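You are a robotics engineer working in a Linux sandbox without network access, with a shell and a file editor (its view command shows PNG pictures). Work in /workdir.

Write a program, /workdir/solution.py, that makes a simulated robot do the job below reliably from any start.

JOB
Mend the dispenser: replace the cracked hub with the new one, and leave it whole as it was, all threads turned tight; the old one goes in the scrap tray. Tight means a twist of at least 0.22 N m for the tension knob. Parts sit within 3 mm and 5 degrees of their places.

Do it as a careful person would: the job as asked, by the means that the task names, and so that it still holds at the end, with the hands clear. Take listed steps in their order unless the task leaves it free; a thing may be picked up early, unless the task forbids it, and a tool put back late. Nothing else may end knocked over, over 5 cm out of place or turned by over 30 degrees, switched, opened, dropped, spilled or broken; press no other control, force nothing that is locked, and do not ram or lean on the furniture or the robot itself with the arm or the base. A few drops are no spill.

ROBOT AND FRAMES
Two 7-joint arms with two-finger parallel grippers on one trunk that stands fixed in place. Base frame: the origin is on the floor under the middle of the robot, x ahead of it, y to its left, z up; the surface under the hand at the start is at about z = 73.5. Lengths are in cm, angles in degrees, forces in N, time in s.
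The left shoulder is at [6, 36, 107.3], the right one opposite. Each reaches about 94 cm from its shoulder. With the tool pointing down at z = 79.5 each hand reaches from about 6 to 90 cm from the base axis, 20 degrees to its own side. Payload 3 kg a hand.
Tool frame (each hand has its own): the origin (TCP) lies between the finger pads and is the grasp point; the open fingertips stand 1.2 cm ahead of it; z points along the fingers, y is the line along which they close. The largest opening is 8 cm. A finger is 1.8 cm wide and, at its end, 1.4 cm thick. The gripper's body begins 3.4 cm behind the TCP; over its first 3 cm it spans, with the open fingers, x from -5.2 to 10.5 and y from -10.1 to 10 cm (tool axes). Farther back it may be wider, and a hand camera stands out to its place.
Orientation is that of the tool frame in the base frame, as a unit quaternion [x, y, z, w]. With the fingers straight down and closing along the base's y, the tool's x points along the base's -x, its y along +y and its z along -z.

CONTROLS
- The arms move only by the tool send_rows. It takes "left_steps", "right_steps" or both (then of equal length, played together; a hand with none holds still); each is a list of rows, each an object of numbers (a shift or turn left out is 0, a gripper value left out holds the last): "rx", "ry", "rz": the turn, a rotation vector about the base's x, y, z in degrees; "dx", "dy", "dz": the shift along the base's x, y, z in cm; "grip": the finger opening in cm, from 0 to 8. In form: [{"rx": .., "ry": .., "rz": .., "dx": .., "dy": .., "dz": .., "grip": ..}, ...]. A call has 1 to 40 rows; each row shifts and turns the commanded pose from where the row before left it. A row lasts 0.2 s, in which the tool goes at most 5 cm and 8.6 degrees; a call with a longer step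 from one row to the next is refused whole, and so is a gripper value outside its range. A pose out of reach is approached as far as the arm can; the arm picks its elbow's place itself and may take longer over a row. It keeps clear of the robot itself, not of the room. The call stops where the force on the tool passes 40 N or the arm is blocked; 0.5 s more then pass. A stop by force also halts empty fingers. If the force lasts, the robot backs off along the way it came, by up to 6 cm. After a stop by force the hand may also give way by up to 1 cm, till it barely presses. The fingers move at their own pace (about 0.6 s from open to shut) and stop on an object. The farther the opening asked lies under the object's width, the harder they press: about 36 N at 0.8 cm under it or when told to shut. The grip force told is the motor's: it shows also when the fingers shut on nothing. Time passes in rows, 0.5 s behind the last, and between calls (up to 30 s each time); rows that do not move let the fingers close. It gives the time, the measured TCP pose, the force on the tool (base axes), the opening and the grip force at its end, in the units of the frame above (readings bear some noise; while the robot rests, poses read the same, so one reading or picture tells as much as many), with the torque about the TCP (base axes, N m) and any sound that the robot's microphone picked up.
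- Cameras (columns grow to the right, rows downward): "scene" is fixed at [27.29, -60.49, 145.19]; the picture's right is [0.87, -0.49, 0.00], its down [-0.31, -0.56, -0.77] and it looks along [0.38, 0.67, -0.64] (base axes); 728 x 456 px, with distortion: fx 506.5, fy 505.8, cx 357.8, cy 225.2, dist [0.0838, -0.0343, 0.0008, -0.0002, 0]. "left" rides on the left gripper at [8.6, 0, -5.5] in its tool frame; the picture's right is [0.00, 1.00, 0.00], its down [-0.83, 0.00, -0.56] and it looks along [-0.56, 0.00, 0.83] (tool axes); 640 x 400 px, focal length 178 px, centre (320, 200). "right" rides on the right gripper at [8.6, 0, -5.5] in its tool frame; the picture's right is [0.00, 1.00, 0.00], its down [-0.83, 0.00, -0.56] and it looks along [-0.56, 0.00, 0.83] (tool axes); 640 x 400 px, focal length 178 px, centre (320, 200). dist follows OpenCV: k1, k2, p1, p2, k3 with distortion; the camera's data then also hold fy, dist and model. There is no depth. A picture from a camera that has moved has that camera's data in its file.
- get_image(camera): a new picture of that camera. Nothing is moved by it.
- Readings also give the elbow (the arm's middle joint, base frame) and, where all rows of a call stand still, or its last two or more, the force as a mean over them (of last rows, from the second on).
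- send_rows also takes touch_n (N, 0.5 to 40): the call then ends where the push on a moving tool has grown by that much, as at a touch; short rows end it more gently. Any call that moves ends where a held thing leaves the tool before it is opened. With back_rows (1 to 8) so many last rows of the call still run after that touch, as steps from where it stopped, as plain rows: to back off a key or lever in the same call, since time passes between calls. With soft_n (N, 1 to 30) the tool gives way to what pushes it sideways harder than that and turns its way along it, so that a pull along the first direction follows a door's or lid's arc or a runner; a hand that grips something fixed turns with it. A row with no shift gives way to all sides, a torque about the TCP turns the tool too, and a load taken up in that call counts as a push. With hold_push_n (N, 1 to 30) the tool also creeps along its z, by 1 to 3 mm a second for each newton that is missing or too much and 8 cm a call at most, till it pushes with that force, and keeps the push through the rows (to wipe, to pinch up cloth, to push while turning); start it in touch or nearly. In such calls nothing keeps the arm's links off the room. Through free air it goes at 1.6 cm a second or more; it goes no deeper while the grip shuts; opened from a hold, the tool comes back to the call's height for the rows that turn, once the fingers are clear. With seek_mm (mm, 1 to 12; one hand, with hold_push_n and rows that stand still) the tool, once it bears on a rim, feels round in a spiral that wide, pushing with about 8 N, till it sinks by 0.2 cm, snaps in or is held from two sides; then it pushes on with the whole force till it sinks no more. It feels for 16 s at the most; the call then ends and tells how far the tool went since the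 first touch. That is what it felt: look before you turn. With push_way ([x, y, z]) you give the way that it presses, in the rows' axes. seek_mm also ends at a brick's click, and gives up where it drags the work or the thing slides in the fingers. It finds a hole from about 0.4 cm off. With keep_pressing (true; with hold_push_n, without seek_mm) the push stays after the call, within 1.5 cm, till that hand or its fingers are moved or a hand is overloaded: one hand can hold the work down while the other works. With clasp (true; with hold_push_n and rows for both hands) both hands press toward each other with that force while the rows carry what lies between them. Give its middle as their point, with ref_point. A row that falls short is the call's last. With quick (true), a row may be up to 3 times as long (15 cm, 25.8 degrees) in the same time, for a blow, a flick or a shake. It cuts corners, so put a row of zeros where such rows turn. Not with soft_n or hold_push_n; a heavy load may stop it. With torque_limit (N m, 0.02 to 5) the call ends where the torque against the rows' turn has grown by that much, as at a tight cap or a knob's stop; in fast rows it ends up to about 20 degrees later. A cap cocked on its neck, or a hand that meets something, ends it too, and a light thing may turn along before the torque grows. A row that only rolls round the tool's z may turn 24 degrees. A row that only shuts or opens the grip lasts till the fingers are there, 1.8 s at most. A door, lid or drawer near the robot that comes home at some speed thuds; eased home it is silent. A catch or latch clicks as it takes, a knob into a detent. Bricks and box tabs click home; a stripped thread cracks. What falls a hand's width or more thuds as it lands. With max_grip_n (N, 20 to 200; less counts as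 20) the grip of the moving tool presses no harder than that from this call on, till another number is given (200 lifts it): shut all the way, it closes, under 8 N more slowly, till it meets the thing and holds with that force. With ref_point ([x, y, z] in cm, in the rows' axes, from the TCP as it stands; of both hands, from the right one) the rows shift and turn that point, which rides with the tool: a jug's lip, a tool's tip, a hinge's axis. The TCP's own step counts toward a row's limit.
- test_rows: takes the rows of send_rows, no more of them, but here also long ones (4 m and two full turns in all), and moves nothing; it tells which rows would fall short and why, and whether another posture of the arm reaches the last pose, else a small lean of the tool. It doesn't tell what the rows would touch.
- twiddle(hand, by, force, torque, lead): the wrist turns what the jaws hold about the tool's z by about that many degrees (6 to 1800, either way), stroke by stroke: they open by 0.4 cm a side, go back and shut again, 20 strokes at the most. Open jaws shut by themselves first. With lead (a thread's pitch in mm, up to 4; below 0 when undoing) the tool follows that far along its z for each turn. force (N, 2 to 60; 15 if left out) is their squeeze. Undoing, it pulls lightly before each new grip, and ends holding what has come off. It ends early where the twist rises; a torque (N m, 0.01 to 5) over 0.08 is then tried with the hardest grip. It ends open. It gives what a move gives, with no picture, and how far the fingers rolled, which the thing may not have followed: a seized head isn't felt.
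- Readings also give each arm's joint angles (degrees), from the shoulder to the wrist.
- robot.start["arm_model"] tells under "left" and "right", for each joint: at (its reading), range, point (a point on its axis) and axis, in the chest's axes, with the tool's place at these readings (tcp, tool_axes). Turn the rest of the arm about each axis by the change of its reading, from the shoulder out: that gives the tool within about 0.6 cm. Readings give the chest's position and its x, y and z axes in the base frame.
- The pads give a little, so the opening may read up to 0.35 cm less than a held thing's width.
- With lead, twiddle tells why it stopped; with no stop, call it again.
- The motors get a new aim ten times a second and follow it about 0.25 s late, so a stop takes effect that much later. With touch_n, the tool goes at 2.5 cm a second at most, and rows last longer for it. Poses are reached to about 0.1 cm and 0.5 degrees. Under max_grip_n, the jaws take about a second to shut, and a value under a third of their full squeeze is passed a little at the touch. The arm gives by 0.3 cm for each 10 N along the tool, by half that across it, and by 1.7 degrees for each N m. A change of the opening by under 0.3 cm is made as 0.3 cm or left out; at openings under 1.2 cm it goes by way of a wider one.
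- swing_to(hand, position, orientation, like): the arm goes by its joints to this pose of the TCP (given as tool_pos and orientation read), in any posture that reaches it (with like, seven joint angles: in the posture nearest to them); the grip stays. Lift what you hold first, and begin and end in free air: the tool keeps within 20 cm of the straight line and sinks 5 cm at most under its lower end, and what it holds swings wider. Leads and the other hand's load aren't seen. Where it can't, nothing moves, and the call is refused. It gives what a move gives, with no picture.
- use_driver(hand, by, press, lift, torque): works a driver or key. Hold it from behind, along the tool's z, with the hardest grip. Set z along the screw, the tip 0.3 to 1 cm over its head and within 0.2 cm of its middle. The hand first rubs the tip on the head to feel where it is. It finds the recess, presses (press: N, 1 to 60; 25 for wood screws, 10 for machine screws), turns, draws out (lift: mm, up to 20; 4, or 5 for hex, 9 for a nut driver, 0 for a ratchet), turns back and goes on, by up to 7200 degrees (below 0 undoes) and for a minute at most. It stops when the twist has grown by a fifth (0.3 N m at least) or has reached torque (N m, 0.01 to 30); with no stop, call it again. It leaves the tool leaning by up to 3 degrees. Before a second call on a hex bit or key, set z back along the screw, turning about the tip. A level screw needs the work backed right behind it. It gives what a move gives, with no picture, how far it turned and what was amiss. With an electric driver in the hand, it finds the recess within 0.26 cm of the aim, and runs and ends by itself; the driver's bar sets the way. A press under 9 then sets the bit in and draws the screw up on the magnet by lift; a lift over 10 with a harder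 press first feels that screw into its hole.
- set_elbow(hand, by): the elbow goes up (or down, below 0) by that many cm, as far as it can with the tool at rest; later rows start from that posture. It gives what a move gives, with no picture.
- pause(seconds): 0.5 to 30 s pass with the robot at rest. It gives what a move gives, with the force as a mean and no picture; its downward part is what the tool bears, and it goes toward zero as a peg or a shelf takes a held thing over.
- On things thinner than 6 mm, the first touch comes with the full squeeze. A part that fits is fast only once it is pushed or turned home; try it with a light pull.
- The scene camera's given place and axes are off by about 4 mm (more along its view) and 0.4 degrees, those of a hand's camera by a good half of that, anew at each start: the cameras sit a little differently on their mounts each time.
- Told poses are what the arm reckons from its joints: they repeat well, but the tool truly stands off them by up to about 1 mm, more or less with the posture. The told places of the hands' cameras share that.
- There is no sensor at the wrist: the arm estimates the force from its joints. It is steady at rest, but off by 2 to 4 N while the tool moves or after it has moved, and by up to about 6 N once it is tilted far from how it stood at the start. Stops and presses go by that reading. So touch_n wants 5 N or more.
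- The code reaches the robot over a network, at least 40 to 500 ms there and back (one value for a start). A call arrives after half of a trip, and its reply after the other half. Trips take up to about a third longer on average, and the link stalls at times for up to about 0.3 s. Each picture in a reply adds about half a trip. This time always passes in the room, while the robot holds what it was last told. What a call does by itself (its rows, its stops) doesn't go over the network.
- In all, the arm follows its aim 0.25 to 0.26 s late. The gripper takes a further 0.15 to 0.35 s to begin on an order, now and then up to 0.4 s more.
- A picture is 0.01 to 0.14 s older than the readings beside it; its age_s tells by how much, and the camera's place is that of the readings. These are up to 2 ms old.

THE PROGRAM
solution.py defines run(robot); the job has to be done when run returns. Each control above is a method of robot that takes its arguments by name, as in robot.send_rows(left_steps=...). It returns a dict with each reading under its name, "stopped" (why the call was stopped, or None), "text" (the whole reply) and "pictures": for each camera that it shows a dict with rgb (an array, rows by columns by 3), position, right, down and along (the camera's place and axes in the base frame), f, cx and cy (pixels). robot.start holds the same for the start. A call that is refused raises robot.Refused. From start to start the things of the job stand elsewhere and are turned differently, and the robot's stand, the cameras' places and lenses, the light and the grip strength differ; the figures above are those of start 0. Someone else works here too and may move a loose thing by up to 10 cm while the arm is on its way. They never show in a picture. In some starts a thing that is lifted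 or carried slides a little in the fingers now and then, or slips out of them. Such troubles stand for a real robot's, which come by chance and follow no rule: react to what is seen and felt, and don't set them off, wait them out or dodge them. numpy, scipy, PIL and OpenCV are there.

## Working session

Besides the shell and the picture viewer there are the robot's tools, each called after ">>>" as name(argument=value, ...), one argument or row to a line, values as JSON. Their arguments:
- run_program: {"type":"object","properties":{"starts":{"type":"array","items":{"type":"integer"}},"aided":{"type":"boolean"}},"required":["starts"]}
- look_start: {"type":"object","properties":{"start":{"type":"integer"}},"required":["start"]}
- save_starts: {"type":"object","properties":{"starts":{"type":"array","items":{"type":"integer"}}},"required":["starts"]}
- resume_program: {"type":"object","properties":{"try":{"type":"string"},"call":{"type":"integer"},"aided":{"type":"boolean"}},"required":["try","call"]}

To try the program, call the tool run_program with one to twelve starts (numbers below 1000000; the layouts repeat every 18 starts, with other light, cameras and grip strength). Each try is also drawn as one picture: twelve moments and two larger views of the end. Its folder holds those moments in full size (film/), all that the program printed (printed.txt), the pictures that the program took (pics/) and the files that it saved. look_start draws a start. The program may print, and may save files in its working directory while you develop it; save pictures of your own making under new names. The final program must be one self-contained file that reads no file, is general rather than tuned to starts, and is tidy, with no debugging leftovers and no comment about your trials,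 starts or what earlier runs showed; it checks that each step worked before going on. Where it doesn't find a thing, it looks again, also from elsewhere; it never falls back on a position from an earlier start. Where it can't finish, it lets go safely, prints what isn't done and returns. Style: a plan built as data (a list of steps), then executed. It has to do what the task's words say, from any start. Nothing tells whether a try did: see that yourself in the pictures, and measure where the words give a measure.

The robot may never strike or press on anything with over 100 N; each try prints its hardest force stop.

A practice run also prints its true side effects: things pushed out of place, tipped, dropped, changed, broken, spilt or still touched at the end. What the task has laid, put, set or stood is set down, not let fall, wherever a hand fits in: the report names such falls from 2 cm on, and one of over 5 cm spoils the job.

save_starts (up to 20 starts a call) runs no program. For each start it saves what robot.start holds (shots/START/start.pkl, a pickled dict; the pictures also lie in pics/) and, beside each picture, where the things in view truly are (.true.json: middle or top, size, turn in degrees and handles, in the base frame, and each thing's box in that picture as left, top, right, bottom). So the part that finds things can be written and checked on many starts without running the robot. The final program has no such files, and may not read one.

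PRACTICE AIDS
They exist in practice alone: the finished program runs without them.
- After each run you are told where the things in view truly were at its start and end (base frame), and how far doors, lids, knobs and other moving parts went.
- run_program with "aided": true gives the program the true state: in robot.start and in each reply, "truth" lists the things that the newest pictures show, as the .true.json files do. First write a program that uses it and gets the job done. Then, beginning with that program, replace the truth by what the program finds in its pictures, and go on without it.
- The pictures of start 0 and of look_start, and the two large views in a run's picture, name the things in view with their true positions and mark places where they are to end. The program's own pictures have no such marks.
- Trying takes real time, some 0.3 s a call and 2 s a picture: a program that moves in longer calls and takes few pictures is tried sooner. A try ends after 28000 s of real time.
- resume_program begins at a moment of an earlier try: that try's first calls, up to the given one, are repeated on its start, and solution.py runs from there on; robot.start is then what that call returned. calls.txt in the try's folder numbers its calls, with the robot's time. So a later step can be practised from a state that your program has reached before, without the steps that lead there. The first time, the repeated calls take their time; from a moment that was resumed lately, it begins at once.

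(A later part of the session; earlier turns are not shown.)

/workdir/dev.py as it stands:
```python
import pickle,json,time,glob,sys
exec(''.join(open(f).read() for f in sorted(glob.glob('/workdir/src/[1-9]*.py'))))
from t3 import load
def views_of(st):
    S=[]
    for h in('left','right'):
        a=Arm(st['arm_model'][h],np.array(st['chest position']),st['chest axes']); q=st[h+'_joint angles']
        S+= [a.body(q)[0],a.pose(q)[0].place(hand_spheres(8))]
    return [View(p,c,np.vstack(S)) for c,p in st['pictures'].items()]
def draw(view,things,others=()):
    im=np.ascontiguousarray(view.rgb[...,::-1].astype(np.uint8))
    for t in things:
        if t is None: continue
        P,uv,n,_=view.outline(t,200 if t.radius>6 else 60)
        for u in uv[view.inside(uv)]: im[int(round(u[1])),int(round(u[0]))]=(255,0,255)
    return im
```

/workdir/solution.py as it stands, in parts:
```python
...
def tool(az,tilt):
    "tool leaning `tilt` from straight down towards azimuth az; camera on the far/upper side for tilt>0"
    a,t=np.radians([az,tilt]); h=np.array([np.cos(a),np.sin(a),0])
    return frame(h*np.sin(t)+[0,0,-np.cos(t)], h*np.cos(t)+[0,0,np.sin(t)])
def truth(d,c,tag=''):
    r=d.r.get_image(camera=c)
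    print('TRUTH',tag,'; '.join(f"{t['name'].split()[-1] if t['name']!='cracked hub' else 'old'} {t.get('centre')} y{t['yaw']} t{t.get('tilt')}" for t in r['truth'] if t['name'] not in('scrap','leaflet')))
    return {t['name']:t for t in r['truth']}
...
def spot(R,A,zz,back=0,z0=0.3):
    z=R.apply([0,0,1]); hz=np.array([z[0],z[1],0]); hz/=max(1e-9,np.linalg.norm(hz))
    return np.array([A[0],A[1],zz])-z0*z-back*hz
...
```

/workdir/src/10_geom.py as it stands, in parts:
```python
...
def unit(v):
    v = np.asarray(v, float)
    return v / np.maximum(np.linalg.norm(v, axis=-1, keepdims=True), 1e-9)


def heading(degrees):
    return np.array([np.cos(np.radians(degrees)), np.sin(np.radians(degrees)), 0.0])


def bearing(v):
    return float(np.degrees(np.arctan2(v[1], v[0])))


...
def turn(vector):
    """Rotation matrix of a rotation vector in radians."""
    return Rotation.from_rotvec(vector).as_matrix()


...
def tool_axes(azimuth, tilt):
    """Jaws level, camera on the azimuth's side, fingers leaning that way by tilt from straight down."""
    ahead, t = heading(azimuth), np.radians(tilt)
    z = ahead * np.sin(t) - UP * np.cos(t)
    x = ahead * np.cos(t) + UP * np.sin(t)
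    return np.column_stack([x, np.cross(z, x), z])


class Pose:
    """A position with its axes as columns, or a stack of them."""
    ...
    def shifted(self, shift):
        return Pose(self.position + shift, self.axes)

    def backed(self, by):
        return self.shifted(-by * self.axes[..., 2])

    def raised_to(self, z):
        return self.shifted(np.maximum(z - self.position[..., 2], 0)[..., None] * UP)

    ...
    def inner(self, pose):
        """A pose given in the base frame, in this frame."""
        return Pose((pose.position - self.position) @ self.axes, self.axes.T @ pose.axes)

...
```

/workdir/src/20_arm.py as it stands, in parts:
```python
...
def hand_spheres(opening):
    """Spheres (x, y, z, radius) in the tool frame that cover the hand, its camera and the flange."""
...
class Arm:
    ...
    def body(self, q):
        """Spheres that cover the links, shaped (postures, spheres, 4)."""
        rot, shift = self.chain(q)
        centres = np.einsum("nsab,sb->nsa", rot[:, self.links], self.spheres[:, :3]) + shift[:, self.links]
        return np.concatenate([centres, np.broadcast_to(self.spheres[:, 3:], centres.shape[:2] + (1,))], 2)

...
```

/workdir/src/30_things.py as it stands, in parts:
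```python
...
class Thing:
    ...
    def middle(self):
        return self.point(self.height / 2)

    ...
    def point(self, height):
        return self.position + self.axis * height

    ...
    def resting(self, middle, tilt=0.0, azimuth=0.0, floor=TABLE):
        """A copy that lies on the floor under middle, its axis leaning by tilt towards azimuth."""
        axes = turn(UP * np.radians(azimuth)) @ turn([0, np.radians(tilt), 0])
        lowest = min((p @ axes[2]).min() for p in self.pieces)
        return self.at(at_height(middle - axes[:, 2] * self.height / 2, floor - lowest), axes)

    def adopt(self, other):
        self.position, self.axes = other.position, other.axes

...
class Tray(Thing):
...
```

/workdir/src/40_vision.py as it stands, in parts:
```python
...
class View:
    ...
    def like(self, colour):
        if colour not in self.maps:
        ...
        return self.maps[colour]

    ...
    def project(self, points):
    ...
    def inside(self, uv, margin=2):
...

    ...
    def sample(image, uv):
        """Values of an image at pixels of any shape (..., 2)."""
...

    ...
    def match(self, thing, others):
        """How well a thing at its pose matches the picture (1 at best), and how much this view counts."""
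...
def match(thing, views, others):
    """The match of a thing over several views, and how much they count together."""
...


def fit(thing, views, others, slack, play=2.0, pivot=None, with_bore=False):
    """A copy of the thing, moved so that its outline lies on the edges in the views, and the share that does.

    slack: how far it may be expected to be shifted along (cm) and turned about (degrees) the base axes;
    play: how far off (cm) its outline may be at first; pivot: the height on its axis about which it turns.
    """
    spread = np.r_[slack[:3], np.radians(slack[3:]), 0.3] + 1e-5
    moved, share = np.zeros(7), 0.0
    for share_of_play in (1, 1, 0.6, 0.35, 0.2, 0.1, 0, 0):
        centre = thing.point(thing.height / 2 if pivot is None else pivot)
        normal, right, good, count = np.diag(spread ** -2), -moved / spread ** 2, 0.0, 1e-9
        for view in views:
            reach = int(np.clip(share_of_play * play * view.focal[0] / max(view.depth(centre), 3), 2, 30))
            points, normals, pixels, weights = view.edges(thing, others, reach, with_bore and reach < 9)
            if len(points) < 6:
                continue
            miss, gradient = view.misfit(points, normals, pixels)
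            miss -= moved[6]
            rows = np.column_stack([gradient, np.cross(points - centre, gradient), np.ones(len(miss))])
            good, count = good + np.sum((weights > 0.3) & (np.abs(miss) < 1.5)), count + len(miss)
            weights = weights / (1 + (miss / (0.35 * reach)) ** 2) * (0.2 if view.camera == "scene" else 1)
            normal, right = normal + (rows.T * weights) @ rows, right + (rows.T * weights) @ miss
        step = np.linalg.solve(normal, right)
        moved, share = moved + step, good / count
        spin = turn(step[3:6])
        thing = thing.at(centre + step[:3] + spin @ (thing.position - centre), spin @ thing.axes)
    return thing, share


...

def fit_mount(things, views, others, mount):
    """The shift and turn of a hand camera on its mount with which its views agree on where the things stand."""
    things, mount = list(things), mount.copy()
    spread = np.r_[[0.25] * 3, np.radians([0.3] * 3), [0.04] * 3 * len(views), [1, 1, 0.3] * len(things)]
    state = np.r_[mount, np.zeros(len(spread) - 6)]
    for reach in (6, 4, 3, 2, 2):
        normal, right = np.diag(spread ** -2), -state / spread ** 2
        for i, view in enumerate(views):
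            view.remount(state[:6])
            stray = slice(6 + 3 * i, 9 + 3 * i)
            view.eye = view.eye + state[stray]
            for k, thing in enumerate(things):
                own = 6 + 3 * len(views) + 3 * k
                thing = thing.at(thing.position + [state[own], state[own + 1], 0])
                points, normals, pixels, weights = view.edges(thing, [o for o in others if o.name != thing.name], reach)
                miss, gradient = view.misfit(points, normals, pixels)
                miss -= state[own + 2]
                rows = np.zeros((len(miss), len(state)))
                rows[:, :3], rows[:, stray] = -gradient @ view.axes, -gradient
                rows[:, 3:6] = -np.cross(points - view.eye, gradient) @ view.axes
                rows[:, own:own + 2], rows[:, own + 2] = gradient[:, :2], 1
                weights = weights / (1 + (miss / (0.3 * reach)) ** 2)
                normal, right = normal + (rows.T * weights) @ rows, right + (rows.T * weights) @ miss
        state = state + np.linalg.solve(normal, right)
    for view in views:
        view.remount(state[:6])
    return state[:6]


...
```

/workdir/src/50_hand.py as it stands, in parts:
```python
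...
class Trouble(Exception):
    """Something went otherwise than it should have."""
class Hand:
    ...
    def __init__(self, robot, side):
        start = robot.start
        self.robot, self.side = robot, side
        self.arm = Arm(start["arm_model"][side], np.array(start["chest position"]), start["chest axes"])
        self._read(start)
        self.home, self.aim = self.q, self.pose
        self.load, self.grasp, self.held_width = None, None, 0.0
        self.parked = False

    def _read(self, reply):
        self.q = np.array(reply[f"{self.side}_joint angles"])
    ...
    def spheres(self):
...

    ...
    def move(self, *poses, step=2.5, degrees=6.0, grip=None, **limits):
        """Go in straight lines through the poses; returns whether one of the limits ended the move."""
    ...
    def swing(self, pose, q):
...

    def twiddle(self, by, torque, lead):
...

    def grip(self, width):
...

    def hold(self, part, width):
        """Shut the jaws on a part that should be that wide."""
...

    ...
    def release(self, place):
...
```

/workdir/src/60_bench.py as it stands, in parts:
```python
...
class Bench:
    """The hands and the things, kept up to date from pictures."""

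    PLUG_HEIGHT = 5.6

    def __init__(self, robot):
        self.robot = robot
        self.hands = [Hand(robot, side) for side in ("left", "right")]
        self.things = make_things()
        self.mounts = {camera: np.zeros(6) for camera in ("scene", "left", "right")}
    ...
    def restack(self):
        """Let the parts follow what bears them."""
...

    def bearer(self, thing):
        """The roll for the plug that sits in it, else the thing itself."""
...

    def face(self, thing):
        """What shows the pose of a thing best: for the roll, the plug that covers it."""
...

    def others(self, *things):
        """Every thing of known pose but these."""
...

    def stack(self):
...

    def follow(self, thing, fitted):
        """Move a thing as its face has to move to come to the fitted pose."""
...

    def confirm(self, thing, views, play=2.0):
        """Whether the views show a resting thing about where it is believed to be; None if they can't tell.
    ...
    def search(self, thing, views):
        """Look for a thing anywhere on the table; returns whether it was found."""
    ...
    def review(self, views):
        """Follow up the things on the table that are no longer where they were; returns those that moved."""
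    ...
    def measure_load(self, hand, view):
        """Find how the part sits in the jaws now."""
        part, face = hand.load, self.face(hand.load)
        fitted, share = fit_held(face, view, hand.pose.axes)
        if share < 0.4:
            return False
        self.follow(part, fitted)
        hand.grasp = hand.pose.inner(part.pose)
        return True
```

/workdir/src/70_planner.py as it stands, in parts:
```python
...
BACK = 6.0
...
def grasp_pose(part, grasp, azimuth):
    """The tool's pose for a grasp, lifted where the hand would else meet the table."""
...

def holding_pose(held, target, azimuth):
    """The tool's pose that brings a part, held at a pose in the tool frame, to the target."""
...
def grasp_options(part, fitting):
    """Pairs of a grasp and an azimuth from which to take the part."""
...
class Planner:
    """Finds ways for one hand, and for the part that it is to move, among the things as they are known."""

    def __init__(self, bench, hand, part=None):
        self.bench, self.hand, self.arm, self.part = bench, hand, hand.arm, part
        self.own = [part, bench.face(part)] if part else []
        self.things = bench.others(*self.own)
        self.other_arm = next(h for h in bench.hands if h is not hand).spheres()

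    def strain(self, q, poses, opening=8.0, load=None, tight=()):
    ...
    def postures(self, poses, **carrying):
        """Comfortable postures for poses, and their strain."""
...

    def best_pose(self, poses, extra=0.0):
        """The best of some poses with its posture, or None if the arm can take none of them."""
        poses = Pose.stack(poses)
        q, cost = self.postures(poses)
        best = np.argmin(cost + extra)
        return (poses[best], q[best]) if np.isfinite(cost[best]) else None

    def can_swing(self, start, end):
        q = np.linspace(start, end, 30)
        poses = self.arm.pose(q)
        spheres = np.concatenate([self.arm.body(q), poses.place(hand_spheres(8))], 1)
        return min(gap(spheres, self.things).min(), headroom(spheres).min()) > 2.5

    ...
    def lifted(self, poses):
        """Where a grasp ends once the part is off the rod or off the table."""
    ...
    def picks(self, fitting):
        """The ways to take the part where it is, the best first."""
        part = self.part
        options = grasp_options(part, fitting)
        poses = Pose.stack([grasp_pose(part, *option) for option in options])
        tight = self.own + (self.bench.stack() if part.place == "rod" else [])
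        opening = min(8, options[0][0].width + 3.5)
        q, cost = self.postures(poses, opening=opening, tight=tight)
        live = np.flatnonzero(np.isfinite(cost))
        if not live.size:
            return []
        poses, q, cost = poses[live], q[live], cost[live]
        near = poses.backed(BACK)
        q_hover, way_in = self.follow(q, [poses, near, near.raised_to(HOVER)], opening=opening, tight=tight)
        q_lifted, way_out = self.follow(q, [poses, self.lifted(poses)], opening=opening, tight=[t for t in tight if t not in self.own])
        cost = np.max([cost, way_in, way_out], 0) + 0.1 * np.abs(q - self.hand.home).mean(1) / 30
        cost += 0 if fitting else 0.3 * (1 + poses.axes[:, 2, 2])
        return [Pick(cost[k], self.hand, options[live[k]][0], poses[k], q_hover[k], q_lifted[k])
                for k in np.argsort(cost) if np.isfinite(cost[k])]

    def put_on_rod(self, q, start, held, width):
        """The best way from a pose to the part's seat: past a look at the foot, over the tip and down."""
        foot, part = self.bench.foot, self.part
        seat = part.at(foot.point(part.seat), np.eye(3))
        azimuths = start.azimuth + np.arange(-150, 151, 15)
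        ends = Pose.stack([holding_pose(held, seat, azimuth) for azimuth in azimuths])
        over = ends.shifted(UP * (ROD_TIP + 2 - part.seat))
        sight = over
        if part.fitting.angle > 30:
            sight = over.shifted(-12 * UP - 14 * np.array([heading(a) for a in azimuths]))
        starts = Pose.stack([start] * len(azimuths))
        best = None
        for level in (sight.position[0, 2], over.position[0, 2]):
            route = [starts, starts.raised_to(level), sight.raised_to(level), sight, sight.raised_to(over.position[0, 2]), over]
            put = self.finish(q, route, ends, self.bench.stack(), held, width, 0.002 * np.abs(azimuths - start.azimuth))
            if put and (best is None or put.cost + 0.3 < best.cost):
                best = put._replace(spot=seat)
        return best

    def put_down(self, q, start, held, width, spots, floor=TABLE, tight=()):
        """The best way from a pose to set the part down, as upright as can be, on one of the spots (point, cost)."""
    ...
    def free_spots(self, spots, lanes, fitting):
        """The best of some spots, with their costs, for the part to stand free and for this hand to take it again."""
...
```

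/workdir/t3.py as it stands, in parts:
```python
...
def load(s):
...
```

```bash
cd /workdir && python3 - <<'E'
s=open('src/40_vision.py').read()
s=s.replace('def fit(thing, views, others, slack, play=2.0, pivot=None, with_bore=False):','def fit(thing, views, others, slack, play=2.0, frame=np.eye(3), pivot=None, with_bore=False):')
s=s.replace("turned about (degrees) the base axes;","turned about (degrees) the frame's axes;")
s=s.replace("rows = np.column_stack([gradient, np.cross(points - centre, gradient), np.ones(len(miss))])","rows = np.column_stack([gradient @ frame, np.cross(points - centre, gradient) @ frame, np.ones(len(miss))])")
s=s.replace('''        spin = turn(step[3:6])
        thing = thing.at(centre + step[:3] + spin @''','''        spin = turn(frame @ step[3:6])
        thing = thing.at(centre + frame @ step[:3] + spin @''')
s=s.replace('''def fit_mount(things, views, others, mount):
    """The shift and turn of a hand camera on its mount with which its views agree on where the things stand."""
    things, mount = list(things), mount.copy()
    spread = np.r_[[0.25] * 3, np.radians([0.3] * 3), [0.04] * 3 * len(views), [1, 1, 0.3] * len(things)]
    state = np.r_[mount, np.zeros(len(spread) - 6)]
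    for reach in (6, 4, 3, 2, 2):''','''def fit_held(part, view, tool):
    """Fit a part between the jaws, where it can slide and pivot but hardly move along the line of closing."""
    pivot = np.clip((tool.position - part.position) @ part.axis, 0, part.height)
    return fit(part, [view], [], (0.6, 0.15, 0.6, 1, 6, 1), 1.0, tool.axes, pivot, True)


def fit_mount(things, views, others, doubt):
    """The shift and turn of a camera on its mount with which its views agree on where the things stand.

    doubt: how far (cm) the things may be from where they are believed to be.
    """
    spread = np.r_[[0.3] * 3, np.radians([0.35] * 3), [0.03] * 3 * len(views), [doubt, doubt, 0.3] * len(things)]
    state = np.zeros(len(spread))
    for reach in (9, 6, 4, 3, 2, 2):''')
open('src/40_vision.py','w').write(s)
s=open('src/60_bench.py').read()
s=s.replace("fit_held(face, view, hand.pose.axes)","fit_held(face, view, hand.pose)")
open('src/60_bench.py','w').write(s)
s=open('src/70_planner.py').read()
s=s.replace('''    def __init__(self, bench, hand, part=None):''','''    def __init__(self, bench, hand, part=None, ignored=()):''')
s=s.replace('''        self.things = bench.others(*self.own)
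        self.other_arm = next(h for h in bench.hands if h is not hand).spheres()
''','''        self.things = bench.others(*self.own, *ignored)
        self.stack = [t for t in bench.stack() if t in self.things]
''')
s=s.replace("(self.bench.stack() if part.place","(self.stack if part.place").replace("ends, self.bench.stack(), held","ends, self.stack, held")
a=s.index('    def best_pose('); b=s.index('    def can_swing')
s=s[:a]+'''    def best_pose(self, poses, dislike=None):
        """The best of some poses, with the posture in which to come down to it, or None."""
        poses = Pose.stack(poses)
        q, cost = self.postures(poses)
        q_hover, way = self.follow(q, [poses, poses.raised_to(HOVER)])
        cost = np.maximum(cost, way) + (dislike(self.arm.body(q)) if dislike else 0)
        best = np.argmin(cost)
        return (poses[best], q_hover[best]) if np.isfinite(cost[best]) else None

'''+s[b:]
open('src/70_planner.py','w').write(s)
E
cat > src/80_job.py <<'E'
# ---------------------------------------------------------------- doing the job

class Job:
    """The skills that the steps of the plan call. Each raises Trouble where its check fails."""

    AIMS = [np.zeros(3)] + [heading(a) * r for r in (0.15, 0.3) for a in (0, 180, 90, 270)]

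    def __init__(self, robot):
        self.bench = Bench(robot)
        self.first_views = [self.bench.view(*item) for item in robot.start["pictures"].items()]
        self.main, self.helper = self.bench.hands
        self.spots, self.lanes = None, {}

    # ---- getting about with an empty hand

    def withdraw(self, hand):
        if hand.pose.position[2] < HOVER - 1:
            away = hand.aim.backed(0 if hand.clear else BACK)
            hand.move(away, away.raised_to(HOVER))
        hand.clear = True

    def travel(self, hand, pose, q):
        """Swing to a pose high over the table, arriving in the posture q."""
        self.withdraw(hand)
        planner = Planner(self.bench, hand)
        for level in HOVER + np.array([-1, 8, 16]):
            ends = Pose.stack([hand.pose, pose])
            (start, end), _ = planner.follow(np.array([hand.q, q]), [ends, ends.raised_to(level)])
            if planner.can_swing(start, end):
                if level > hand.pose.position[2] + 1:
                    hand.move(hand.aim.raised_to(level))
                hand.swing(pose.raised_to(level), end)
                if level > pose.position[2] + 1:
                    hand.move(pose)
                return
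        raise Trouble(f"the {hand.side} arm has no free way")

    def visit(self, hand, poses, dislike=None):
        """Go to the best of some poses; returns whether there was one."""
        best = Planner(self.bench, hand).best_pose(poses, dislike)
        if best:
            self.travel(hand, best[0].raised_to(HOVER), best[1])
            if best[0].position[2] < HOVER:
                hand.move(best[0])
        return bool(best)

    def park(self, hand):
        """Rest an arm at the side, where it hides least and its camera looks over the table."""
        if hand.parked:
            return
        sign = np.sign(hand.arm.shoulder[1])
        eye = next(v.eye for v in self.first_views if v.camera == "scene")
        rays = unit(np.array([[x, y, TABLE] for x in range(45, 90, 8) for y in range(-30, 50, 8)]) - eye)

        def hiding(bodies):
            to = bodies[..., :3] - eye
            return 3 * ((to ** 2).sum(-1)[..., None] - (to @ rays.T) ** 2 < bodies[..., 3:] ** 2).any(1).mean(1)

        poses = [Pose([x, sign * y, HOVER + z], tool_axes(sign * 120, -15)) for x in (38, 48) for y in (56, 62) for z in (0, 10)]
        hand.parked = self.visit(hand, poses, hiding)

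    # ---- looking

    def glance(self, hand):
        """Views from a hand and from the scene camera; stops the step if something has been moved."""
        views = [self.bench.view(hand.side), self.bench.view("scene")]
        if self.bench.review(views):
            raise Trouble("things are no longer where the move was planned for")
        return views[0]

    def look_for(self, thing):
        """Find a thing on the table, from more and more points of view."""
        bench = self.bench
        if bench.search(thing, [bench.view(camera) for camera in bench.mounts]):
            return
        for x, y in ((58, 20), (58, -15), (72, 5), (58, 45), (58, -40), (72, 30), (72, -22), (42, 0)):
            hand = min(bench.hands, key=lambda h: abs(h.arm.shoulder[1] - y))
            self.park(next(h for h in bench.hands if h is not hand))
            if self.visit(hand, [Pose([x, y, HOVER + 4], tool_axes(a, 20)) for a in range(-180, 180, 30)]):
                if bench.search(thing, [bench.view(hand.side), bench.view("scene")]):
                    return
        raise Trouble(f"the {thing.name} is nowhere to be seen")

    def survey(self):
        """Find everything, and choose the hand that works at the dispenser."""
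        bench = self.bench
        for thing in (bench.leaflet, bench.foot, bench.tray, bench.things["new hub"]):
            if thing.position is None and not bench.search(thing, self.first_views):
                self.look_for(thing)
        self.main, self.helper = sorted(bench.hands, key=lambda h: np.linalg.norm(h.arm.shoulder - bench.foot.position))
        spots = np.array([[x, y, TABLE] for x in range(44, 84, 3) for y in range(-28, 54, 3)], float)
        rims = spots[:, None] + 6 * np.array([heading(a) for a in (90, 180, 270)])
        wood = np.max([v.sample(v.like("wood"), v.project(rims)) * v.inside(v.project(rims)) for v in self.first_views], 0)
        self.spots = spots[wood.min(1) > 0.5]
        self.park(self.helper)

    def calibrate(self):
        """Look at the dispenser from several sides, to learn how the cameras sit on their mounts."""
        bench, hand, views = self.bench, self.main, []
        out = bearing(bench.foot.position - hand.arm.shoulder)
        for side, tilt, back, height in ((110, 0, 4, 33), (250, 0, 4, 33), (180, 0, 4, 33), (50, 62, 16, 16), (-50, 62, 16, 16)):
            poses = [Pose(bench.foot.position + UP * height - heading(a) * back, tool_axes(a, tilt))
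                     for a in out + side + np.array([-20, 0, 20])]
            if self.visit(hand, poses):
                views.append(bench.view(hand.side))
                if bench.review(views[-1:]):
                    raise Trouble("things were moved while the cameras were being checked")
        marks = [bench.things[name] for name in ("foot", "plug", "grip", "new hub")]
        bench.mounts[hand.side] = fit_mount(marks, views, bench.others(), 1.0)
        for thing in (bench.foot, bench.things["new hub"], bench.tray):
            bench.confirm(thing, views, 1.0)
        bench.mounts["scene"] = fit_mount(marks + [bench.tray], [bench.view("scene")], bench.others(), 0.15)
        for name, ignored in (("cracked hub", bench.stack()[1:]), ("new hub", [])):
            planner = Planner(bench, hand, bench.things[name], ignored)
            for pick in (planner.picks(True) or planner.picks(False))[:1]:
                self.keep_free(name, pick.pose)

    def keep_free(self, name, pose):
        """Note the room that a hand needs to come to a part, so that nothing is put there."""
        self.lanes[name] = np.vstack([pose.backed(by).place(hand_spheres(8)) for by in (0, 7, 14)])

    # ---- choosing a way

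    def plan_put(self, hand, part, goal, q, start, held, width, spots=None):
        bench = self.bench
        planner = Planner(bench, hand, part)
        if goal == "rod":
            return planner.put_on_rod(q, start, held, width)
        if goal == "tray":
            return planner.put_down(q, start, held, width, [(bench.tray.position, 0)], TABLE + Tray.FLOOR, [bench.tray])
        return planner.put_down(q, start, held, width, spots or self.spots_for(part))

    def spots_for(self, part):
        """Spots on the table from which the part can go on to where it belongs."""
        bench, scrap = self.bench, part.name == "cracked hub"
        hand = min(bench.hands, key=lambda h: np.linalg.norm(h.arm.shoulder - bench.tray.position)) if scrap else self.main
        lanes = [lane for name, lane in self.lanes.items() if name != part.name or scrap]
        return Planner(bench, hand, part).free_spots(self.spots, lanes, not scrap)

    def choose(self, part, goal):
        """The best pick, and where it leads: straight to the goal, or else to a better spot on the table."""
        choices = []
        for place in dict.fromkeys([goal, "table"]):
            fitting = "rod" in (place, part.place)
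            if place == "rod" and part.tilt > 10:
                continue
            spots = self.spots_for(part) if place == "table" else None
            for hand in [self.main] if fitting else [self.main, self.helper]:
                planner = Planner(self.bench, hand, part)
                for pick in planner.picks(fitting)[:3 if fitting else 8]:
                    detour = 2.0 * (place != goal) + 0.7 * (hand is self.helper)
                    if choices and min(c[0] for c in choices) < pick.cost + detour + 0.5:
                        break
                    put = self.plan_put(hand, part, place, pick.q_lifted, planner.lifted(pick.pose),
                                        pick.pose.inner(part.pose), pick.grasp.width, spots)
                    if put:
                        choices.append((pick.cost + put.cost + detour, pick, place))
            if choices and min(c[0] for c in choices) < 2.3:
                break
        if not choices:
            raise Trouble(f"no way was found to move the {part.name}")
        return min(choices, key=lambda c: c[0])[1:]

    # ---- taking

    def take(self, part, pick):
        bench, hand = self.bench, pick.hand
        anchor = bench.foot if part.place == "rod" else part
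        planned = anchor.middle

        def aim(view):
            if bench.confirm(anchor, [view]) is False:
                anchor.place = "lost"
            if anchor.place == "lost" or np.linalg.norm(anchor.middle - planned) > 2:
                raise Trouble(f"the {anchor.name} is not where it was")
            options = grasp_options(part, True)
            return grasp_pose(part, pick.grasp, max(options, key=lambda o: heading(o[1]) @ heading(pick.pose.azimuth))[1])

        self.park(self.helper if hand is self.main else self.main)
        self.travel(hand, pick.pose.backed(BACK).raised_to(HOVER), pick.q_hover)
        hand.move(aim(self.glance(hand)).backed(BACK), grip=pick.grasp.width + 3.5)
        pose = aim(bench.view(hand.side))
        hand.clear = False
        hand.move(pose.backed(1.5), step=0.5, touch_n=9)
        hand.move(pose, step=0.25, touch_n=7)
        if np.linalg.norm(hand.pose.position - pose.position) > 0.4:
            raise Trouble(f"the hand met something on its way to the {part.name}")
        threaded = part.name == "knob" and part.place == "rod"
        hand.hold(part, pick.grasp.width)
        self.lanes.pop(part.name if part.name != "cracked hub" else None, None)
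        if threaded:
            self.unscrew(hand, part)

    def unscrew(self, hand, knob):
        hand.load, knob.place = None, "rod"
        for _ in range(5):
            reply = hand.twiddle(-1000, 0.8, -1.5)
            if "come off" in reply["text"]:
                knob.adopt(Pose(hand.pose.position - UP * knob.fitting.height, np.eye(3)))
                hand.hold(knob, knob.fitting.width)
                return
        raise Trouble("the knob does not come off its thread")

    def lift(self, hand):
        """Raise the held part straight up, off the rod or off the table."""
        part, foot = hand.load, self.bench.foot
        if np.linalg.norm((part.position - foot.position)[:2]) < 2.5:
            rise = TABLE + ROD_TIP + 2 - part.position[2]
            if rise > 0.3 and hand.move(hand.aim.shifted(UP * rise), step=0.5, touch_n=14):
                raise Trouble(f"the {part.name} sticks on the rod")
        elif part.position[2] < TABLE + 4.5:
            hand.move(hand.aim.shifted(UP * 5), step=1)

    # ---- putting

    def lower(self, hand, pose):
        """Lower the held part towards a pose until it rests on something; returns how far above the pose."""
        for force in (6, 9):
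            if hand.pose.position[2] < pose.position[2] + 0.9 or not hand.move(pose.shifted(UP * 0.7), step=0.5, touch_n=force + 1):
                hand.move(pose.shifted(-UP * 0.9), step=0.15, touch_n=force)
            if hand.pose.position[2] < pose.position[2] + 0.3:
                break
        return hand.pose.position[2] - pose.position[2]

    def let_go(self, hand, place):
        hand.release(place)
        hand.move(hand.aim.backed(BACK), step=1.2)
        hand.clear = True

    def set_down(self, hand, put, place):
        bench, part = self.bench, hand.load
        hand.move(*put.route[:-1], step=2)
        bench.measure_load(hand, self.glance(hand))
        pose = holding_pose(hand.grasp, put.spot, put.route[-1].azimuth)
        if self.lower(hand, pose) > 1:
            raise Trouble(f"something is in the way of the {part.name}")
        self.let_go(hand, place)
        tilt = min(part.rests, key=lambda rest: abs(rest - put.spot.tilt))
        part.adopt(part.resting(part.middle, tilt, bearing(part.axis), TABLE + Tray.FLOOR * (place == "tray")))
        if bench.confirm(part, [bench.view(hand.side)]) is False:
            part.place = "lost"
            raise Trouble(f"the {part.name} did not stay where it was put")
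        if place == "table":
            self.keep_free(part.name, pose)

    def thread(self, hand, put):
        """Bring the held part over the tip of the rod and down to its seat."""
        bench, part, foot = self.bench, hand.load, self.bench.foot
        azimuth, planned = put.route[-1].azimuth, foot.position
        mouth = ROD_TIP - (bench.PLUG_HEIGHT if bench.face(part) is not part else 0)

        def pose_at(level, aim=np.zeros(3)):
            return holding_pose(hand.grasp, part.at(foot.point(level) + aim, np.eye(3)), azimuth + 0)

        hand.move(*put.route[:-3], step=2)
        view = self.glance(hand)
        if not bench.confirm(foot, [view], 1.0) or np.linalg.norm(foot.position - planned) > 2:
            raise Trouble("the foot of the dispenser is not where it was")
        bench.measure_load(hand, view)
        hand.move(put.route[-3], pose_at(ROD_TIP + 2), step=2)
        bench.measure_load(hand, bench.view(hand.side))
        for aim in self.AIMS:
            aim = turn(UP * np.radians(azimuth)) @ aim
            if hand.move(pose_at(mouth + 0.8, aim), step=0.4, touch_n=7):
                raise Trouble(f"the {part.name} met the rod too soon")
            bench.measure_load(hand, bench.view(hand.side))
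            hand.move(pose_at(mouth + 0.5, aim), step=0.3)
            if part.name == "knob":
                self.lower(hand, pose_at(mouth, aim))
                return self.screw_on(hand, part)
            if not hand.move(pose_at(mouth - 1.3, aim), step=0.15, touch_n=6):
                break
            hand.move(hand.aim.shifted(UP * (TABLE + mouth + 0.8 - part.position[2])), step=0.5)
        else:
            raise Trouble(f"the {part.name} does not go over the tip of the rod")
        above = self.lower(hand, pose_at(part.seat))
        if above > 0.35:
            raise Trouble(f"the {part.name} stops {above:.1f} cm above its seat")
        self.let_go(hand, "rod")

    def screw_on(self, hand, knob):
        hand.load, knob.place = None, "rod"
        stops = 0
        for _ in range(6):
            stops += "rose to the torque" in hand.twiddle(900, 0.33, 1.5)["text"]
            if stops == 2:
                break
        else:
            raise Trouble("the knob does not come tight")
        hand.move(hand.aim.backed(BACK), step=1.2, grip=7)
        hand.clear = True

    def move_on(self, name, goal):
        """Take a part one move nearer to its goal; returns whether it is there."""
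        bench = self.bench
        part = bench.things[name]
        for thing in (bench.foot, part):
            if thing.place == "lost":
                self.look_for(thing)
        if bench.bearer(part).place == goal:
            return True
        hand, place = next((h for h in bench.hands if h.load is part), None), goal
        if hand is None:
            pick, place = self.choose(part, goal)
            hand = pick.hand
            self.take(part, pick)
        self.lift(hand)
        bench.measure_load(hand, bench.view(hand.side))
        for place in dict.fromkeys([place, "table"]):
            put = self.plan_put(hand, part, place, hand.q, hand.aim, hand.grasp, hand.width)
            if put:
                self.thread(hand, put) if place == "rod" else self.set_down(hand, put, place)
                return place == goal
        raise Trouble(f"no way was found to put the {part.name} down")

    def finish(self):
        self.park(self.main)
        self.park(self.helper)


E
cat > src/90_run.py <<'E'
# ---------------------------------------------------------------- the plan

Step = namedtuple("Step", "text skill arguments", defaults=[()])

PLAN = [
    Step("find the things on the table", Job.survey),
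    Step("check the cameras", Job.calibrate),
    Step("undo the knob and put it aside", Job.move_on, ("knob", "table")),
    Step("lift off the grip", Job.move_on, ("grip", "table")),
    Step("lift off the roll with its plug", Job.move_on, ("roll", "table")),
    Step("put the cracked hub in the scrap tray", Job.move_on, ("cracked hub", "tray")),
    Step("fit the new hub", Job.move_on, ("new hub", "rod")),
    Step("fit the roll", Job.move_on, ("roll", "rod")),
    Step("fit the plug", Job.move_on, ("plug", "rod")),
    Step("fit the grip", Job.move_on, ("grip", "rod")),
    Step("screw the knob on tight", Job.move_on, ("knob", "rod")),
    Step("take the hands away", Job.finish),
]
TRIES = 8


def carry_out(job, step):
    """Try a step until it is done; a skill returns False where it needs another go."""
    for _ in range(TRIES):
        try:
            if step.skill(job, *step.arguments) is not False:
                return True
        except Trouble as trouble:
            print(f"While trying to {step.text}: {trouble}.")
            job.recover()
    return False


def run(robot):
    job = Job(robot)
    for index, step in enumerate(PLAN):
        if not carry_out(job, step):
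            print("Not done: " + "; ".join(s.text for s in PLAN[index:]) + ".")
            return
        print(f"Done: {step.text}.")
E
python3 - <<'E'
s=open('/workdir/src/50_hand.py').read()
s=s.replace("        self.parked = False\n\n    def _read","        self.parked, self.clear = False, True\n\n    def _read")
open('/workdir/src/50_hand.py','w').write(s)
s=open('/workdir/src/80_job.py').read()
s=s.replace('''    def finish(self):''','''    def recover(self):
        for hand in self.bench.hands:
            if hand.load is None and not hand.parked:
                hand.grip(8)
                self.withdraw(hand)

    def finish(self):''')
open('/workdir/src/80_job.py','w').write(s)
E
cat > devtail.py <<'E'


# ======== DEV ONLY
import pickle, time, traceback
class Rec:
    def __init__(s, robot):
        s._r = robot; s.start = robot.start; s.Refused = robot.Refused; s.log = [('start', {}, robot.start)]; s.truth = {}; s.n = 0
    def __getattr__(s, name):
        def f(**kw):
            r = getattr(s._r, name)(**kw); s.n += 1
            keep = dict(r)
            if name == 'get_image':
                p = dict(r['pictures'][kw['camera']]); p['rgb'] = cv2.imencode('.png', p['rgb'])[1]; keep['pictures'] = {kw['camera']: p}
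                s.truth = {t['name']: t for t in r.get('truth', [])}
            s.log.append((name, kw, keep))
            if name != 'get_image':
                h = kw.get('hand') or ('left' if 'left_steps' in kw else 'right')
                ex = ' / '.join(l for l in r['text'].split('\n') if not l.startswith(('left_', 'right_', 'chest', 'time_s', 'left j', 'right j')))
                o = {k: v for k, v in kw.items() if not k.endswith('steps') and k not in ('hand', 'position', 'orientation', 'like', 'force')}
                dlog(f"#{s.n} t{r['time_s']:.0f} {name} {h[0]} {len(kw.get(h + '_steps', []))} {o} -> {r[h + '_tool_pos']} F{r[h + '_wrist_force']} Mz{r[h+'_moment'][2]} w{r[h + '_gripper_width']} {ex[:260]}")
            return r
        return f
DLOG = []
def dlog(*a): DLOG.append(' '.join(str(x) for x in a))
_print = print
def print(*a): _print(*a); dlog('>>>', *a)
TN = {'foot': 'dispenser foot', 'new hub': 'hub', 'roll': 'green film roll', 'plug': 'black roll plug', 'grip': 'dispenser grip', 'knob': 'tension knob', 'cracked hub': 'cracked hub', 'tray': 'scrap tray'}
def versus(rec, t):
    x = rec.truth.get(TN.get(t.name))
    m = t.point(9.8) if t.name == 'foot' else t.middle
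    return f"{t.name} {m.round(2)} tilt {t.tilt:.1f}" + (f" err {(m - x['centre']).round(2)} ttilt {x.get('tilt')}" if x and 'centre' in x else '')
def wrap(cls, name, note):
    f = getattr(cls, name)
    def g(self, *a, **k):
        t = time.process_time(); r = f(self, *a, **k); n = note(self, r, *a, **k)
        if n: dlog(f'   {name} [{time.process_time() - t:.1f}s]', n)
        return r
    setattr(cls, name, g)
wrap(Bench, 'confirm', lambda b, r, t, v, *a: f'#{b.robot.n} {r} m{np.round(match(b.face(t), v, b.others(t, b.face(t))), 2)} ' + versus(b.robot, b.face(t)))
wrap(Bench, 'search', lambda b, r, t, v: f'#{b.robot.n} {r} ' + (versus(b.robot, t) if r else t.name))
wrap(Bench, 'measure_load', lambda b, r, h, v: f'#{b.robot.n} {r} in hand {h.grasp.position.round(2)} axis {np.degrees([np.arctan2(h.grasp.axes[0,2],-h.grasp.axes[2,2]),h.grasp.axes[1,2]]).round(1)} ' + versus(b.robot, b.face(h.load)))
wrap(Job, 'choose', lambda j, r, p, g: f'{p.name}->{r[1]} {r[0].hand.side} cost {r[0].cost:.2f} az {r[0].pose.azimuth:.0f} {r[0].grasp}')
wrap(Job, 'plan_put', lambda j, r, h, p, g, *a: f'{p.name}->{g} ' + (f'cost {r.cost:.2f} az {r.route[-1].azimuth:.0f} spot {r.spot.middle.round(1)} tilt {r.spot.tilt:.0f}' if r else 'none'))
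wrap(Job, 'lower', lambda j, r, *a: f'{r:.2f}')
wrap(Job, 'calibrate', lambda j, r: str({k: np.r_[m[:3], np.degrees(m[3:])].round(2).tolist() for k, m in j.bench.mounts.items()}))
_run = run
def run(robot):
    rec = Rec(robot); t = time.time()
    try: _run(rec)
    except Exception: print(traceback.format_exc())
    finally:
        dlog('real', round(time.time() - t), 'cpu', round(time.process_time()))
        open('dev.txt', 'w').write('\n'.join(DLOG)); pickle.dump(rec.log, open('log.pkl', 'wb'))
E
cat > build.sh <<'E'
#!/bin/bash
cd /workdir; cat src/[0-9]*.py > solution.py; [ "$1" = dev ] && cat devtail.py >> solution.py; python3 -c "import ast;ast.parse(open('/workdir/solution.py').read())"; wc -l solution.py
E
chmod +x build.sh
cat > tplan.py <<'E'
# offline planning test with true places, no robot
from dev import *
class Fake:
    def __init__(s,st): s.start=st
for s in eval(sys.argv[1]):
    st,T=load(s); t0=time.time(); job=Job(Fake(st)); b=job.bench; job.park=lambda h:None
    job.survey(); out=[f'{s} main {job.main.side} spots {len(job.spots)}']
    for name, ignored in (("cracked hub", b.stack()[1:]), ("new hub", [])):
        pl = Planner(b, job.main, b.things[name], ignored)
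        for pick in (pl.picks(True) or pl.picks(False))[:1]: job.keep_free(name, pick.pose)
    for step in PLAN[2:-1]:
        name,goal=step.arguments; part=b.things[name]
        for k in range(3):
            if b.bearer(part).place==goal: break
            t1=time.time()
            try: pick,place=job.choose(part,goal)
            except Trouble as e: out.append(f'   FAIL {e}'); break
            pl=Planner(b,pick.hand,part)
            put=job.plan_put(pick.hand,part,place,pick.q_lifted,pl.lifted(pick.pose),pick.pose.inner(part.pose),pick.grasp.width)
            out.append(f'{name[:5]}>{place} {pick.hand.side[0]} {pick.cost:.1f}+{put.cost:.1f} az{pick.pose.azimuth:.0f}>{put.route[-1].azimuth:.0f}'+(f' {put.spot.middle[:2].round().astype(int)} t{put.spot.tilt:.0f}' if place!='rod' else ''))
            part.adopt(part.resting(put.spot.middle) if place!='rod' else put.spot); part.place=place; b.restack()
            if name!='cracked hub': job.lanes.pop(name,None)
            if place=='table': job.keep_free(name,put.route[-1])
    print(' | '.join(out),'%.0fs'%(time.time()-t0),flush=True)
E
python3 tplan.py "[0,5]"
```

```text
0 main left spots 305 | knob>table l 0.0+0.4 az165>165 [50 20] t0 | grip>table l 0.0+0.5 az150>150 [56 38] t0 | roll>table l 0.1+0.7 az-90>-60 [77 44] t0 | crack>tray l 0.1+0.5 az30>-0 [ 61 -26] t26 | new h>rod l 0.2+0.0 az-75>-90 | roll>rod l 0.1+0.0 az-45>-45 | grip>rod l 0.0+0.0 az-180>-180 | knob>rod l 0.1+0.0 az150>150 15s
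5 main left spots 324 | knob>table l 0.1+0.4 az165>165 [59 32] t0 | grip>table l 0.1+0.5 az165>165 [53 47] t0 | roll>table l 0.1+0.6 az45>45 [47 20] t0 | crack>table l 0.1+0.9 az-75>-75 [62 -7] t9 | crack>tray r 0.0+0.4 az-180>-180 [86 -7] t26 | new h>rod l 0.2+0.1 az15>45 | roll>rod l 0.1+0.0 az60>60 | grip>rod l 0.0+0.0 az-165>-165 | knob>rod l 0.0+0.0 az165>165 21s
```

```bash
cd /workdir && export OMP_NUM_THREADS=1 OPENBLAS_NUM_THREADS=1; (python3 tplan.py "[1,2,3,4,6,7,8,9]" > v/p1.txt 2>&1 &  python3 tplan.py "range(10,18)" > v/p2.txt 2>&1; wait); cat v/p1.txt v/p2.txt; ./build.sh dev
```

```text
1 main left spots 308 | knob>table l 0.0+0.4 az165>165 [50 32] t0 | grip>table l 0.0+0.4 az165>165 [47 14] t0 | roll>table l 0.1+0.6 az-60>-60 [83 47] t0 | crack>tray l 0.1+0.7 az-90>-90 [ 75 -11] t26 | new h>table l 0.1+0.4 az120>120 [53 -1] t0 | new h>rod l 0.1+0.1 az15>75 | roll>rod l 0.2+0.0 az-45>-45 | grip>rod l 0.1+0.0 az135>135 | knob>rod l 0.1+0.0 az165>165 17s
2 main left spots 278 | knob>table l 0.0+0.4 az165>165 [47 20] t0 | grip>table l 0.0+0.4 az165>165 [44 -1] t0 | roll>table l 0.1+0.6 az-90>-90 [56 38] t0 | crack>tray l 0.1+0.7 az-105>-105 [ 61 -21] t26 | new h>table l 0.6+1.7 az15>45 [74 53] t0 | new h>rod l 0.1+0.1 az-60>-105 | roll>rod l 0.1+0.0 az-90>-90 | grip>rod l 0.1+0.0 az150>150 | knob>rod l 0.1+0.0 az165>165 24s
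3 main left spots 313 | knob>table l 0.1+0.4 az165>165 [53 29] t0 | grip>table l 0.1+0.5 az165>165 [53 47] t0 | roll>table l 0.1+0.7 az-75>-45 [83 53] t0 | crack>tray l 0.2+0.5 az15>-15 [ 71 -16] t26 | new h>rod l 0.1+0.0 az45>45 | roll>rod l 0.2+0.1 az-45>-75 | grip>rod l 0.1+0.0 az-165>-165 | knob>rod l 0.1+0.0 az165>165 16s
4 main left spots 286 | knob>table l 0.0+0.5 az150>150 [50 41] t0 | grip>table l 0.0+0.6 az150>150 [68 50] t0 | roll>table l 0.1+1.0 az45>45 [44  5] t0 | crack>tray l 0.1+0.5 az-120>-120 [59 -6] t26 | new h>rod l 0.8+0.3 az-75>-120 | roll>rod l 0.1+0.0 az30>30 | grip>rod l 0.1+0.0 az-165>-165 | knob>rod l 0.1+0.1 az-180>-180 16s
6 main left spots 301 | knob>table l 0.1+0.4 az165>165 [53 29] t0 | grip>table l 0.1+0.4 az165>165 [53 11] t0 | roll>table l 0.1+0.6 az-75>-75 [56 47] t0 | crack>tray l 0.1+0.7 az-90>-90 [ 66 -16] t26 | new h>table l 0.1+0.5 az120>120 [44 -7] t0 | new h>rod l 0.1+0.4 az0>75 | roll>rod l 0.1+0.0 az-45>-45 | grip>rod l 0.1+0.0 az150>150 | knob>rod l 0.1+0.0 az165>165 17s
7 main left spots 308 | knob>table l 0.1+0.4 az165>165 [44  8] t0 | grip>table l 0.1+0.4 az165>165 [47 26] t0 | roll>table l 0.1+0.6 az-90>-90 [50 44] t0 | crack>tray l 0.2+0.5 az45>45 [ 66 -11] t26 | new h>rod l 0.2+0.0 az-75>-90 | roll>rod l 0.1+0.0 az-60>-75 | grip>rod l 0.1+0.0 az165>165 | knob>rod l 0.1+0.1 az135>135 10s
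8 main left spots 298 | knob>table l 0.1+0.4 az165>165 [47 20] t0 | grip>table l 0.1+0.4 az165>165 [53  5] t0 | roll>table l 0.1+0.5 az-75>-75 [50 38] t0 | crack>tray l 0.1+0.7 az-90>-90 [ 71 -16] t26 | new h>table l 0.2+0.7 az135>135 [ 47 -10] t0 | new h>rod l 0.2+0.5 az15>15 | roll>rod l 0.1+0.0 az-60>-60 | grip>rod l 0.1+0.0 az135>135 | knob>rod l 0.1+0.0 az150>150 15s
9 main left spots 304 | knob>table l 0.1+0.4 az-180>-180 [50 29] t0 | grip>table l 0.1+0.4 az-180>-180 [50 11] t0 | roll>table l 0.1+0.5 az-75>-75 [53 47] t0 | crack>tray l 0.1+0.7 az-90>-90 [ 66 -11] t26 | new h>rod l 1.9+0.4 az30>75 | roll>rod l 0.1+0.0 az-45>-45 | grip>rod l 0.1+0.0 az150>150 | knob>rod l 0.1+0.0 az-180>-180 11s
10 main left spots 292 | knob>table l 0.0+0.4 az165>165 [50 26] t0 | grip>table l 0.0+0.6 az165>165 [59 41] t0 | roll>table l 0.1+0.8 az-105>-105 [44 50] t0 | crack>tray l 0.1+0.5 az45>15 [ 56 -26] t26 | new h>rod l 1.2+0.0 az15>15 | roll>rod l 0.1+0.0 az-90>-105 | grip>rod l 0.1+0.0 az-165>-165 | knob>rod l 0.1+0.1 az-180>-180 15s
11 main left spots 308 | knob>table l 0.1+0.4 az165>165 [50 20] t0 | grip>table l 0.1+0.4 az150>150 [50  2] t0 | roll>table l 0.1+0.6 az-60>-60 [83 38] t0 | crack>tray l 0.1+0.6 az-60>-90 [ 66 -16] t26 | new h>table l 0.7+0.9 az165>165 [ 44 -16] t9 | new h>rod l 0.2+0.8 az30>60 | roll>rod l 0.2+0.0 az-60>-60 | grip>rod l 0.1+0.0 az135>135 | knob>rod l 0.1+0.0 az150>150 21s
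12 main left spots 302 | knob>table l 0.0+0.4 az165>165 [44 14] t0 | grip>table l 0.1+0.4 az165>165 [47 -4] t0 | roll>table l 0.1+0.5 az-75>-75 [47 32] t0 | crack>tray l 0.1+0.6 az-105>-105 [ 66 -16] t26 | new h>rod l 0.2+0.1 az-45>-90 | roll>rod l 0.1+0.0 az-90>-90 | grip>rod l 0.1+0.0 az150>150 | knob>rod l 0.1+0.0 az165>165 12s
13 main right spots 308 | knob>table r 0.1+0.4 az-150>-150 [ 47 -10] t0 | grip>table r 0.1+0.5 az-150>-150 [53 23] t0 | roll>table r 0.1+0.6 az60>90 [ 50 -28] t0 | crack>tray r 0.1+0.4 az-30>-30 [ 71 -27] t26 | new h>rod r 1.7+0.2 az60>75 | roll>rod r 0.1+0.1 az105>105 | grip>rod r 0.1+0.0 az-135>-135 | knob>rod r 0.1+0.0 az-150>-150 11s
14 main left spots 299 | knob>table l 0.0+0.4 az165>165 [53 38] t0 | grip>table l 0.0+0.6 az165>165 [47  8] t0 | roll>table l 0.1+0.7 az-45>-45 [47 53] t0 | crack>tray l 0.1+0.7 az-60>-90 [71 -6] t26 | new h>rod l 0.4+0.0 az-45>-60 | roll>rod l 0.1+0.2 az-180>-75 | grip>rod l 0.1+0.0 az135>135 | knob>rod l 0.0+0.0 az-180>-180 11s
15 main left spots 310 | knob>table l 0.1+0.4 az165>165 [50 26] t0 | grip>table l 0.1+0.5 az150>150 [44  8] t0 | roll>table l 0.1+0.5 az-75>-75 [53 44] t0 | crack>tray l 0.1+0.7 az-90>-90 [ 71 -16] t26 | new h>rod l 0.7+0.1 az15>45 | roll>rod l 0.1+0.0 az-75>-75 | grip>rod l 0.1+0.0 az135>135 | knob>rod l 0.1+0.0 az150>150 12s
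16 main left spots 278 | knob>table l 0.1+0.4 az165>165 [50 38] t0 | grip>table l 0.1+0.4 az165>165 [47 20] t0 | roll>table l 0.1+0.7 az-75>-75 [44 53] t0 | crack>tray l 0.1+0.6 az-75>-75 [61 -6] t26 | new h>table l 0.1+0.9 az-165>-165 [44  5] t0 | new h>rod l 0.1+0.1 az15>75 | roll>rod l 0.1+0.1 az-165>-105 | grip>rod l 0.1+0.0 az150>150 | knob>rod l 0.1+0.0 az-180>-180 14s
17 main left spots 273 | knob>table l 0.0+0.4 az150>150 [47 23] t0 | grip>table l 0.0+0.4 az150>150 [44 -7] t0 | roll>table l 0.1+0.6 az-90>-90 [59 41] t0 | crack>tray l 0.1+0.9 az-105>-105 [ 65 -17] t26 | new h>rod l 1.0+0.4 az-90>-120 | roll>rod l 0.1+0.0 az-75>-75 | grip>rod l 0.1+0.0 az135>135 | knob>rod l 0.1+0.0 az165>165 10s
1595 solution.py
```

>>> run_program(
  starts=[0,1],
  aided=true,
)

```text
start 0: the program ran to its end; ended at 474 s after 174 calls; force stops 0; side effects: fd roll is still touched; picture: runs/012_start0/film.png
truly, at the start (base frame, cm): dispenser foot middle [68.9, 11.0, 83.3], turned -103.0 degrees; hub middle [59.4, -11.6, 75.0], turned 144.0 degrees; green film roll middle [68.9, 11.0, 80.0], turned -103.0 degrees; black roll plug middle [68.9, 11.0, 83.3], turned -103.0 degrees; dispenser grip middle [68.9, 11.0, 88.5], turned -103.0 degrees; tension knob middle [68.9, 11.0, 93.6], turned -103.0 degrees; cracked hub middle [68.9, 11.0, 76.7], turned -103.0 degrees; scrap top [61.0, -26.0, 73.9], turned -90.0 degrees; scrap tray middle [61.0, -26.0, 75.2], turned -90.0 degrees
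truly, at the end (base frame, cm): dispenser foot middle [68.9, 11.0, 83.3], turned -103.0 degrees; hub middle [69.0, 10.9, 76.7], turned 128.0 degrees; green film roll middle [62.0, 22.9, 86.9], turned -103.0 degrees; black roll plug middle [62.1, 23.0, 90.2], turned -104.0 degrees; dispenser grip middle [76.8, 44.0, 77.2], turned -3.0 degrees; tension knob middle [56.0, 29.1, 74.8], turned -2.0 degrees; cracked hub middle [60.4, -26.4, 75.4], turned -137.0 degrees; scrap top [61.0, -26.0, 73.9], turned -90.0 degrees; leaflet middle [91.5, 9.1, 86.8], turned -86.0 degrees
Done: find the things on the table.
Done: check the cameras.
Done: undo the knob and put it aside.
Done: lift off the grip.
Done: lift off the roll with its plug.
Done: put the cracked hub in the scrap tray.
While trying to fit the new hub: the new hub stops 10.5 cm above its seat.
Done: fit the new hub.
While trying to fit the roll: the foot of the dispenser is not where it was.
While trying to fit the roll: the foot of the dispenser is not where it was.
While trying to fit the roll: the foot of the dispenser is not where it was.
While trying to fit the roll: the foot of the dispenser is not where it was.
While trying to fit the roll: the foot of the dispenser is not where it was.
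While trying to fit the roll: the foot of the dispenser is not where it was.
While trying to fit the roll: the foot of the dispenser is not where it was.
While trying to fit the roll: the foot of the dispenser is not where it was.
Not done: fit the roll; fit the plug; fit the grip; screw the knob on tight; take the hands away.

start 1: the program ran to its end; ended at 219 s after 40 calls; force stops 0; side effects: fd knob is still touched; picture: runs/012_start1/film.png
truly, at the start (base frame, cm): dispenser foot middle [67.1, 19.6, 83.3], turned -117.0 degrees; hub middle [74.8, 3.6, 75.0], turned -174.0 degrees; green film roll middle [67.1, 19.6, 80.0], turned -117.0 degrees; black roll plug middle [67.1, 19.6, 83.3], turned -117.0 degrees; dispenser grip middle [67.1, 19.6, 88.5], turned -117.0 degrees; tension knob middle [67.1, 19.6, 93.6], turned -117.0 degrees; cracked hub middle [67.1, 19.6, 76.7], turned -117.0 degrees; scrap top [74.8, -11.3, 73.9], turned 5.0 degrees
truly, at the end (base frame, cm): dispenser foot middle [67.1, 19.6, 83.3], turned -117.0 degrees; hub middle [74.8, 3.6, 75.0], turned -174.0 degrees; green film roll middle [67.1, 19.6, 80.0], turned -117.0 degrees; black roll plug middle [67.1, 19.6, 83.3], turned -117.0 degrees; dispenser grip middle [67.1, 19.6, 88.5], turned 12.0 degrees; tension knob middle [67.1, 19.6, 96.5], turned -170.0 degrees; cracked hub middle [67.1, 19.6, 76.7], turned -117.0 degrees; scrap top [74.8, -11.3, 73.9], turned 5.0 degrees; leaflet middle [97.2, 10.6, 86.8], turned -92.0 degrees; scrap tray middle [74.8, -11.3, 75.2], turned 5.0 degrees
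Done: find the things on the table.
Done: check the cameras.
While trying to undo the knob and put it aside: no way was found to put the knob down.
While trying to undo the knob and put it aside: no way was found to put the knob down.
While trying to undo the knob and put it aside: no way was found to put the knob down.
While trying to undo the knob and put it aside: no way was found to put the knob down.
While trying to undo the knob and put it aside: no way was found to put the knob down.
While trying to undo the knob and put it aside: no way was found to put the knob down.
While trying to undo the knob and put it aside: no way was found to put the knob down.
While trying to undo the knob and put it aside: no way was found to put the knob down.
Not done: undo the knob and put it aside; lift off the grip; lift off the roll with its plug; put the cracked hub in the scrap tray; fit the new hub; fit the roll; fit the plug; fit the grip; screw the knob on tight; take the hands away.
```

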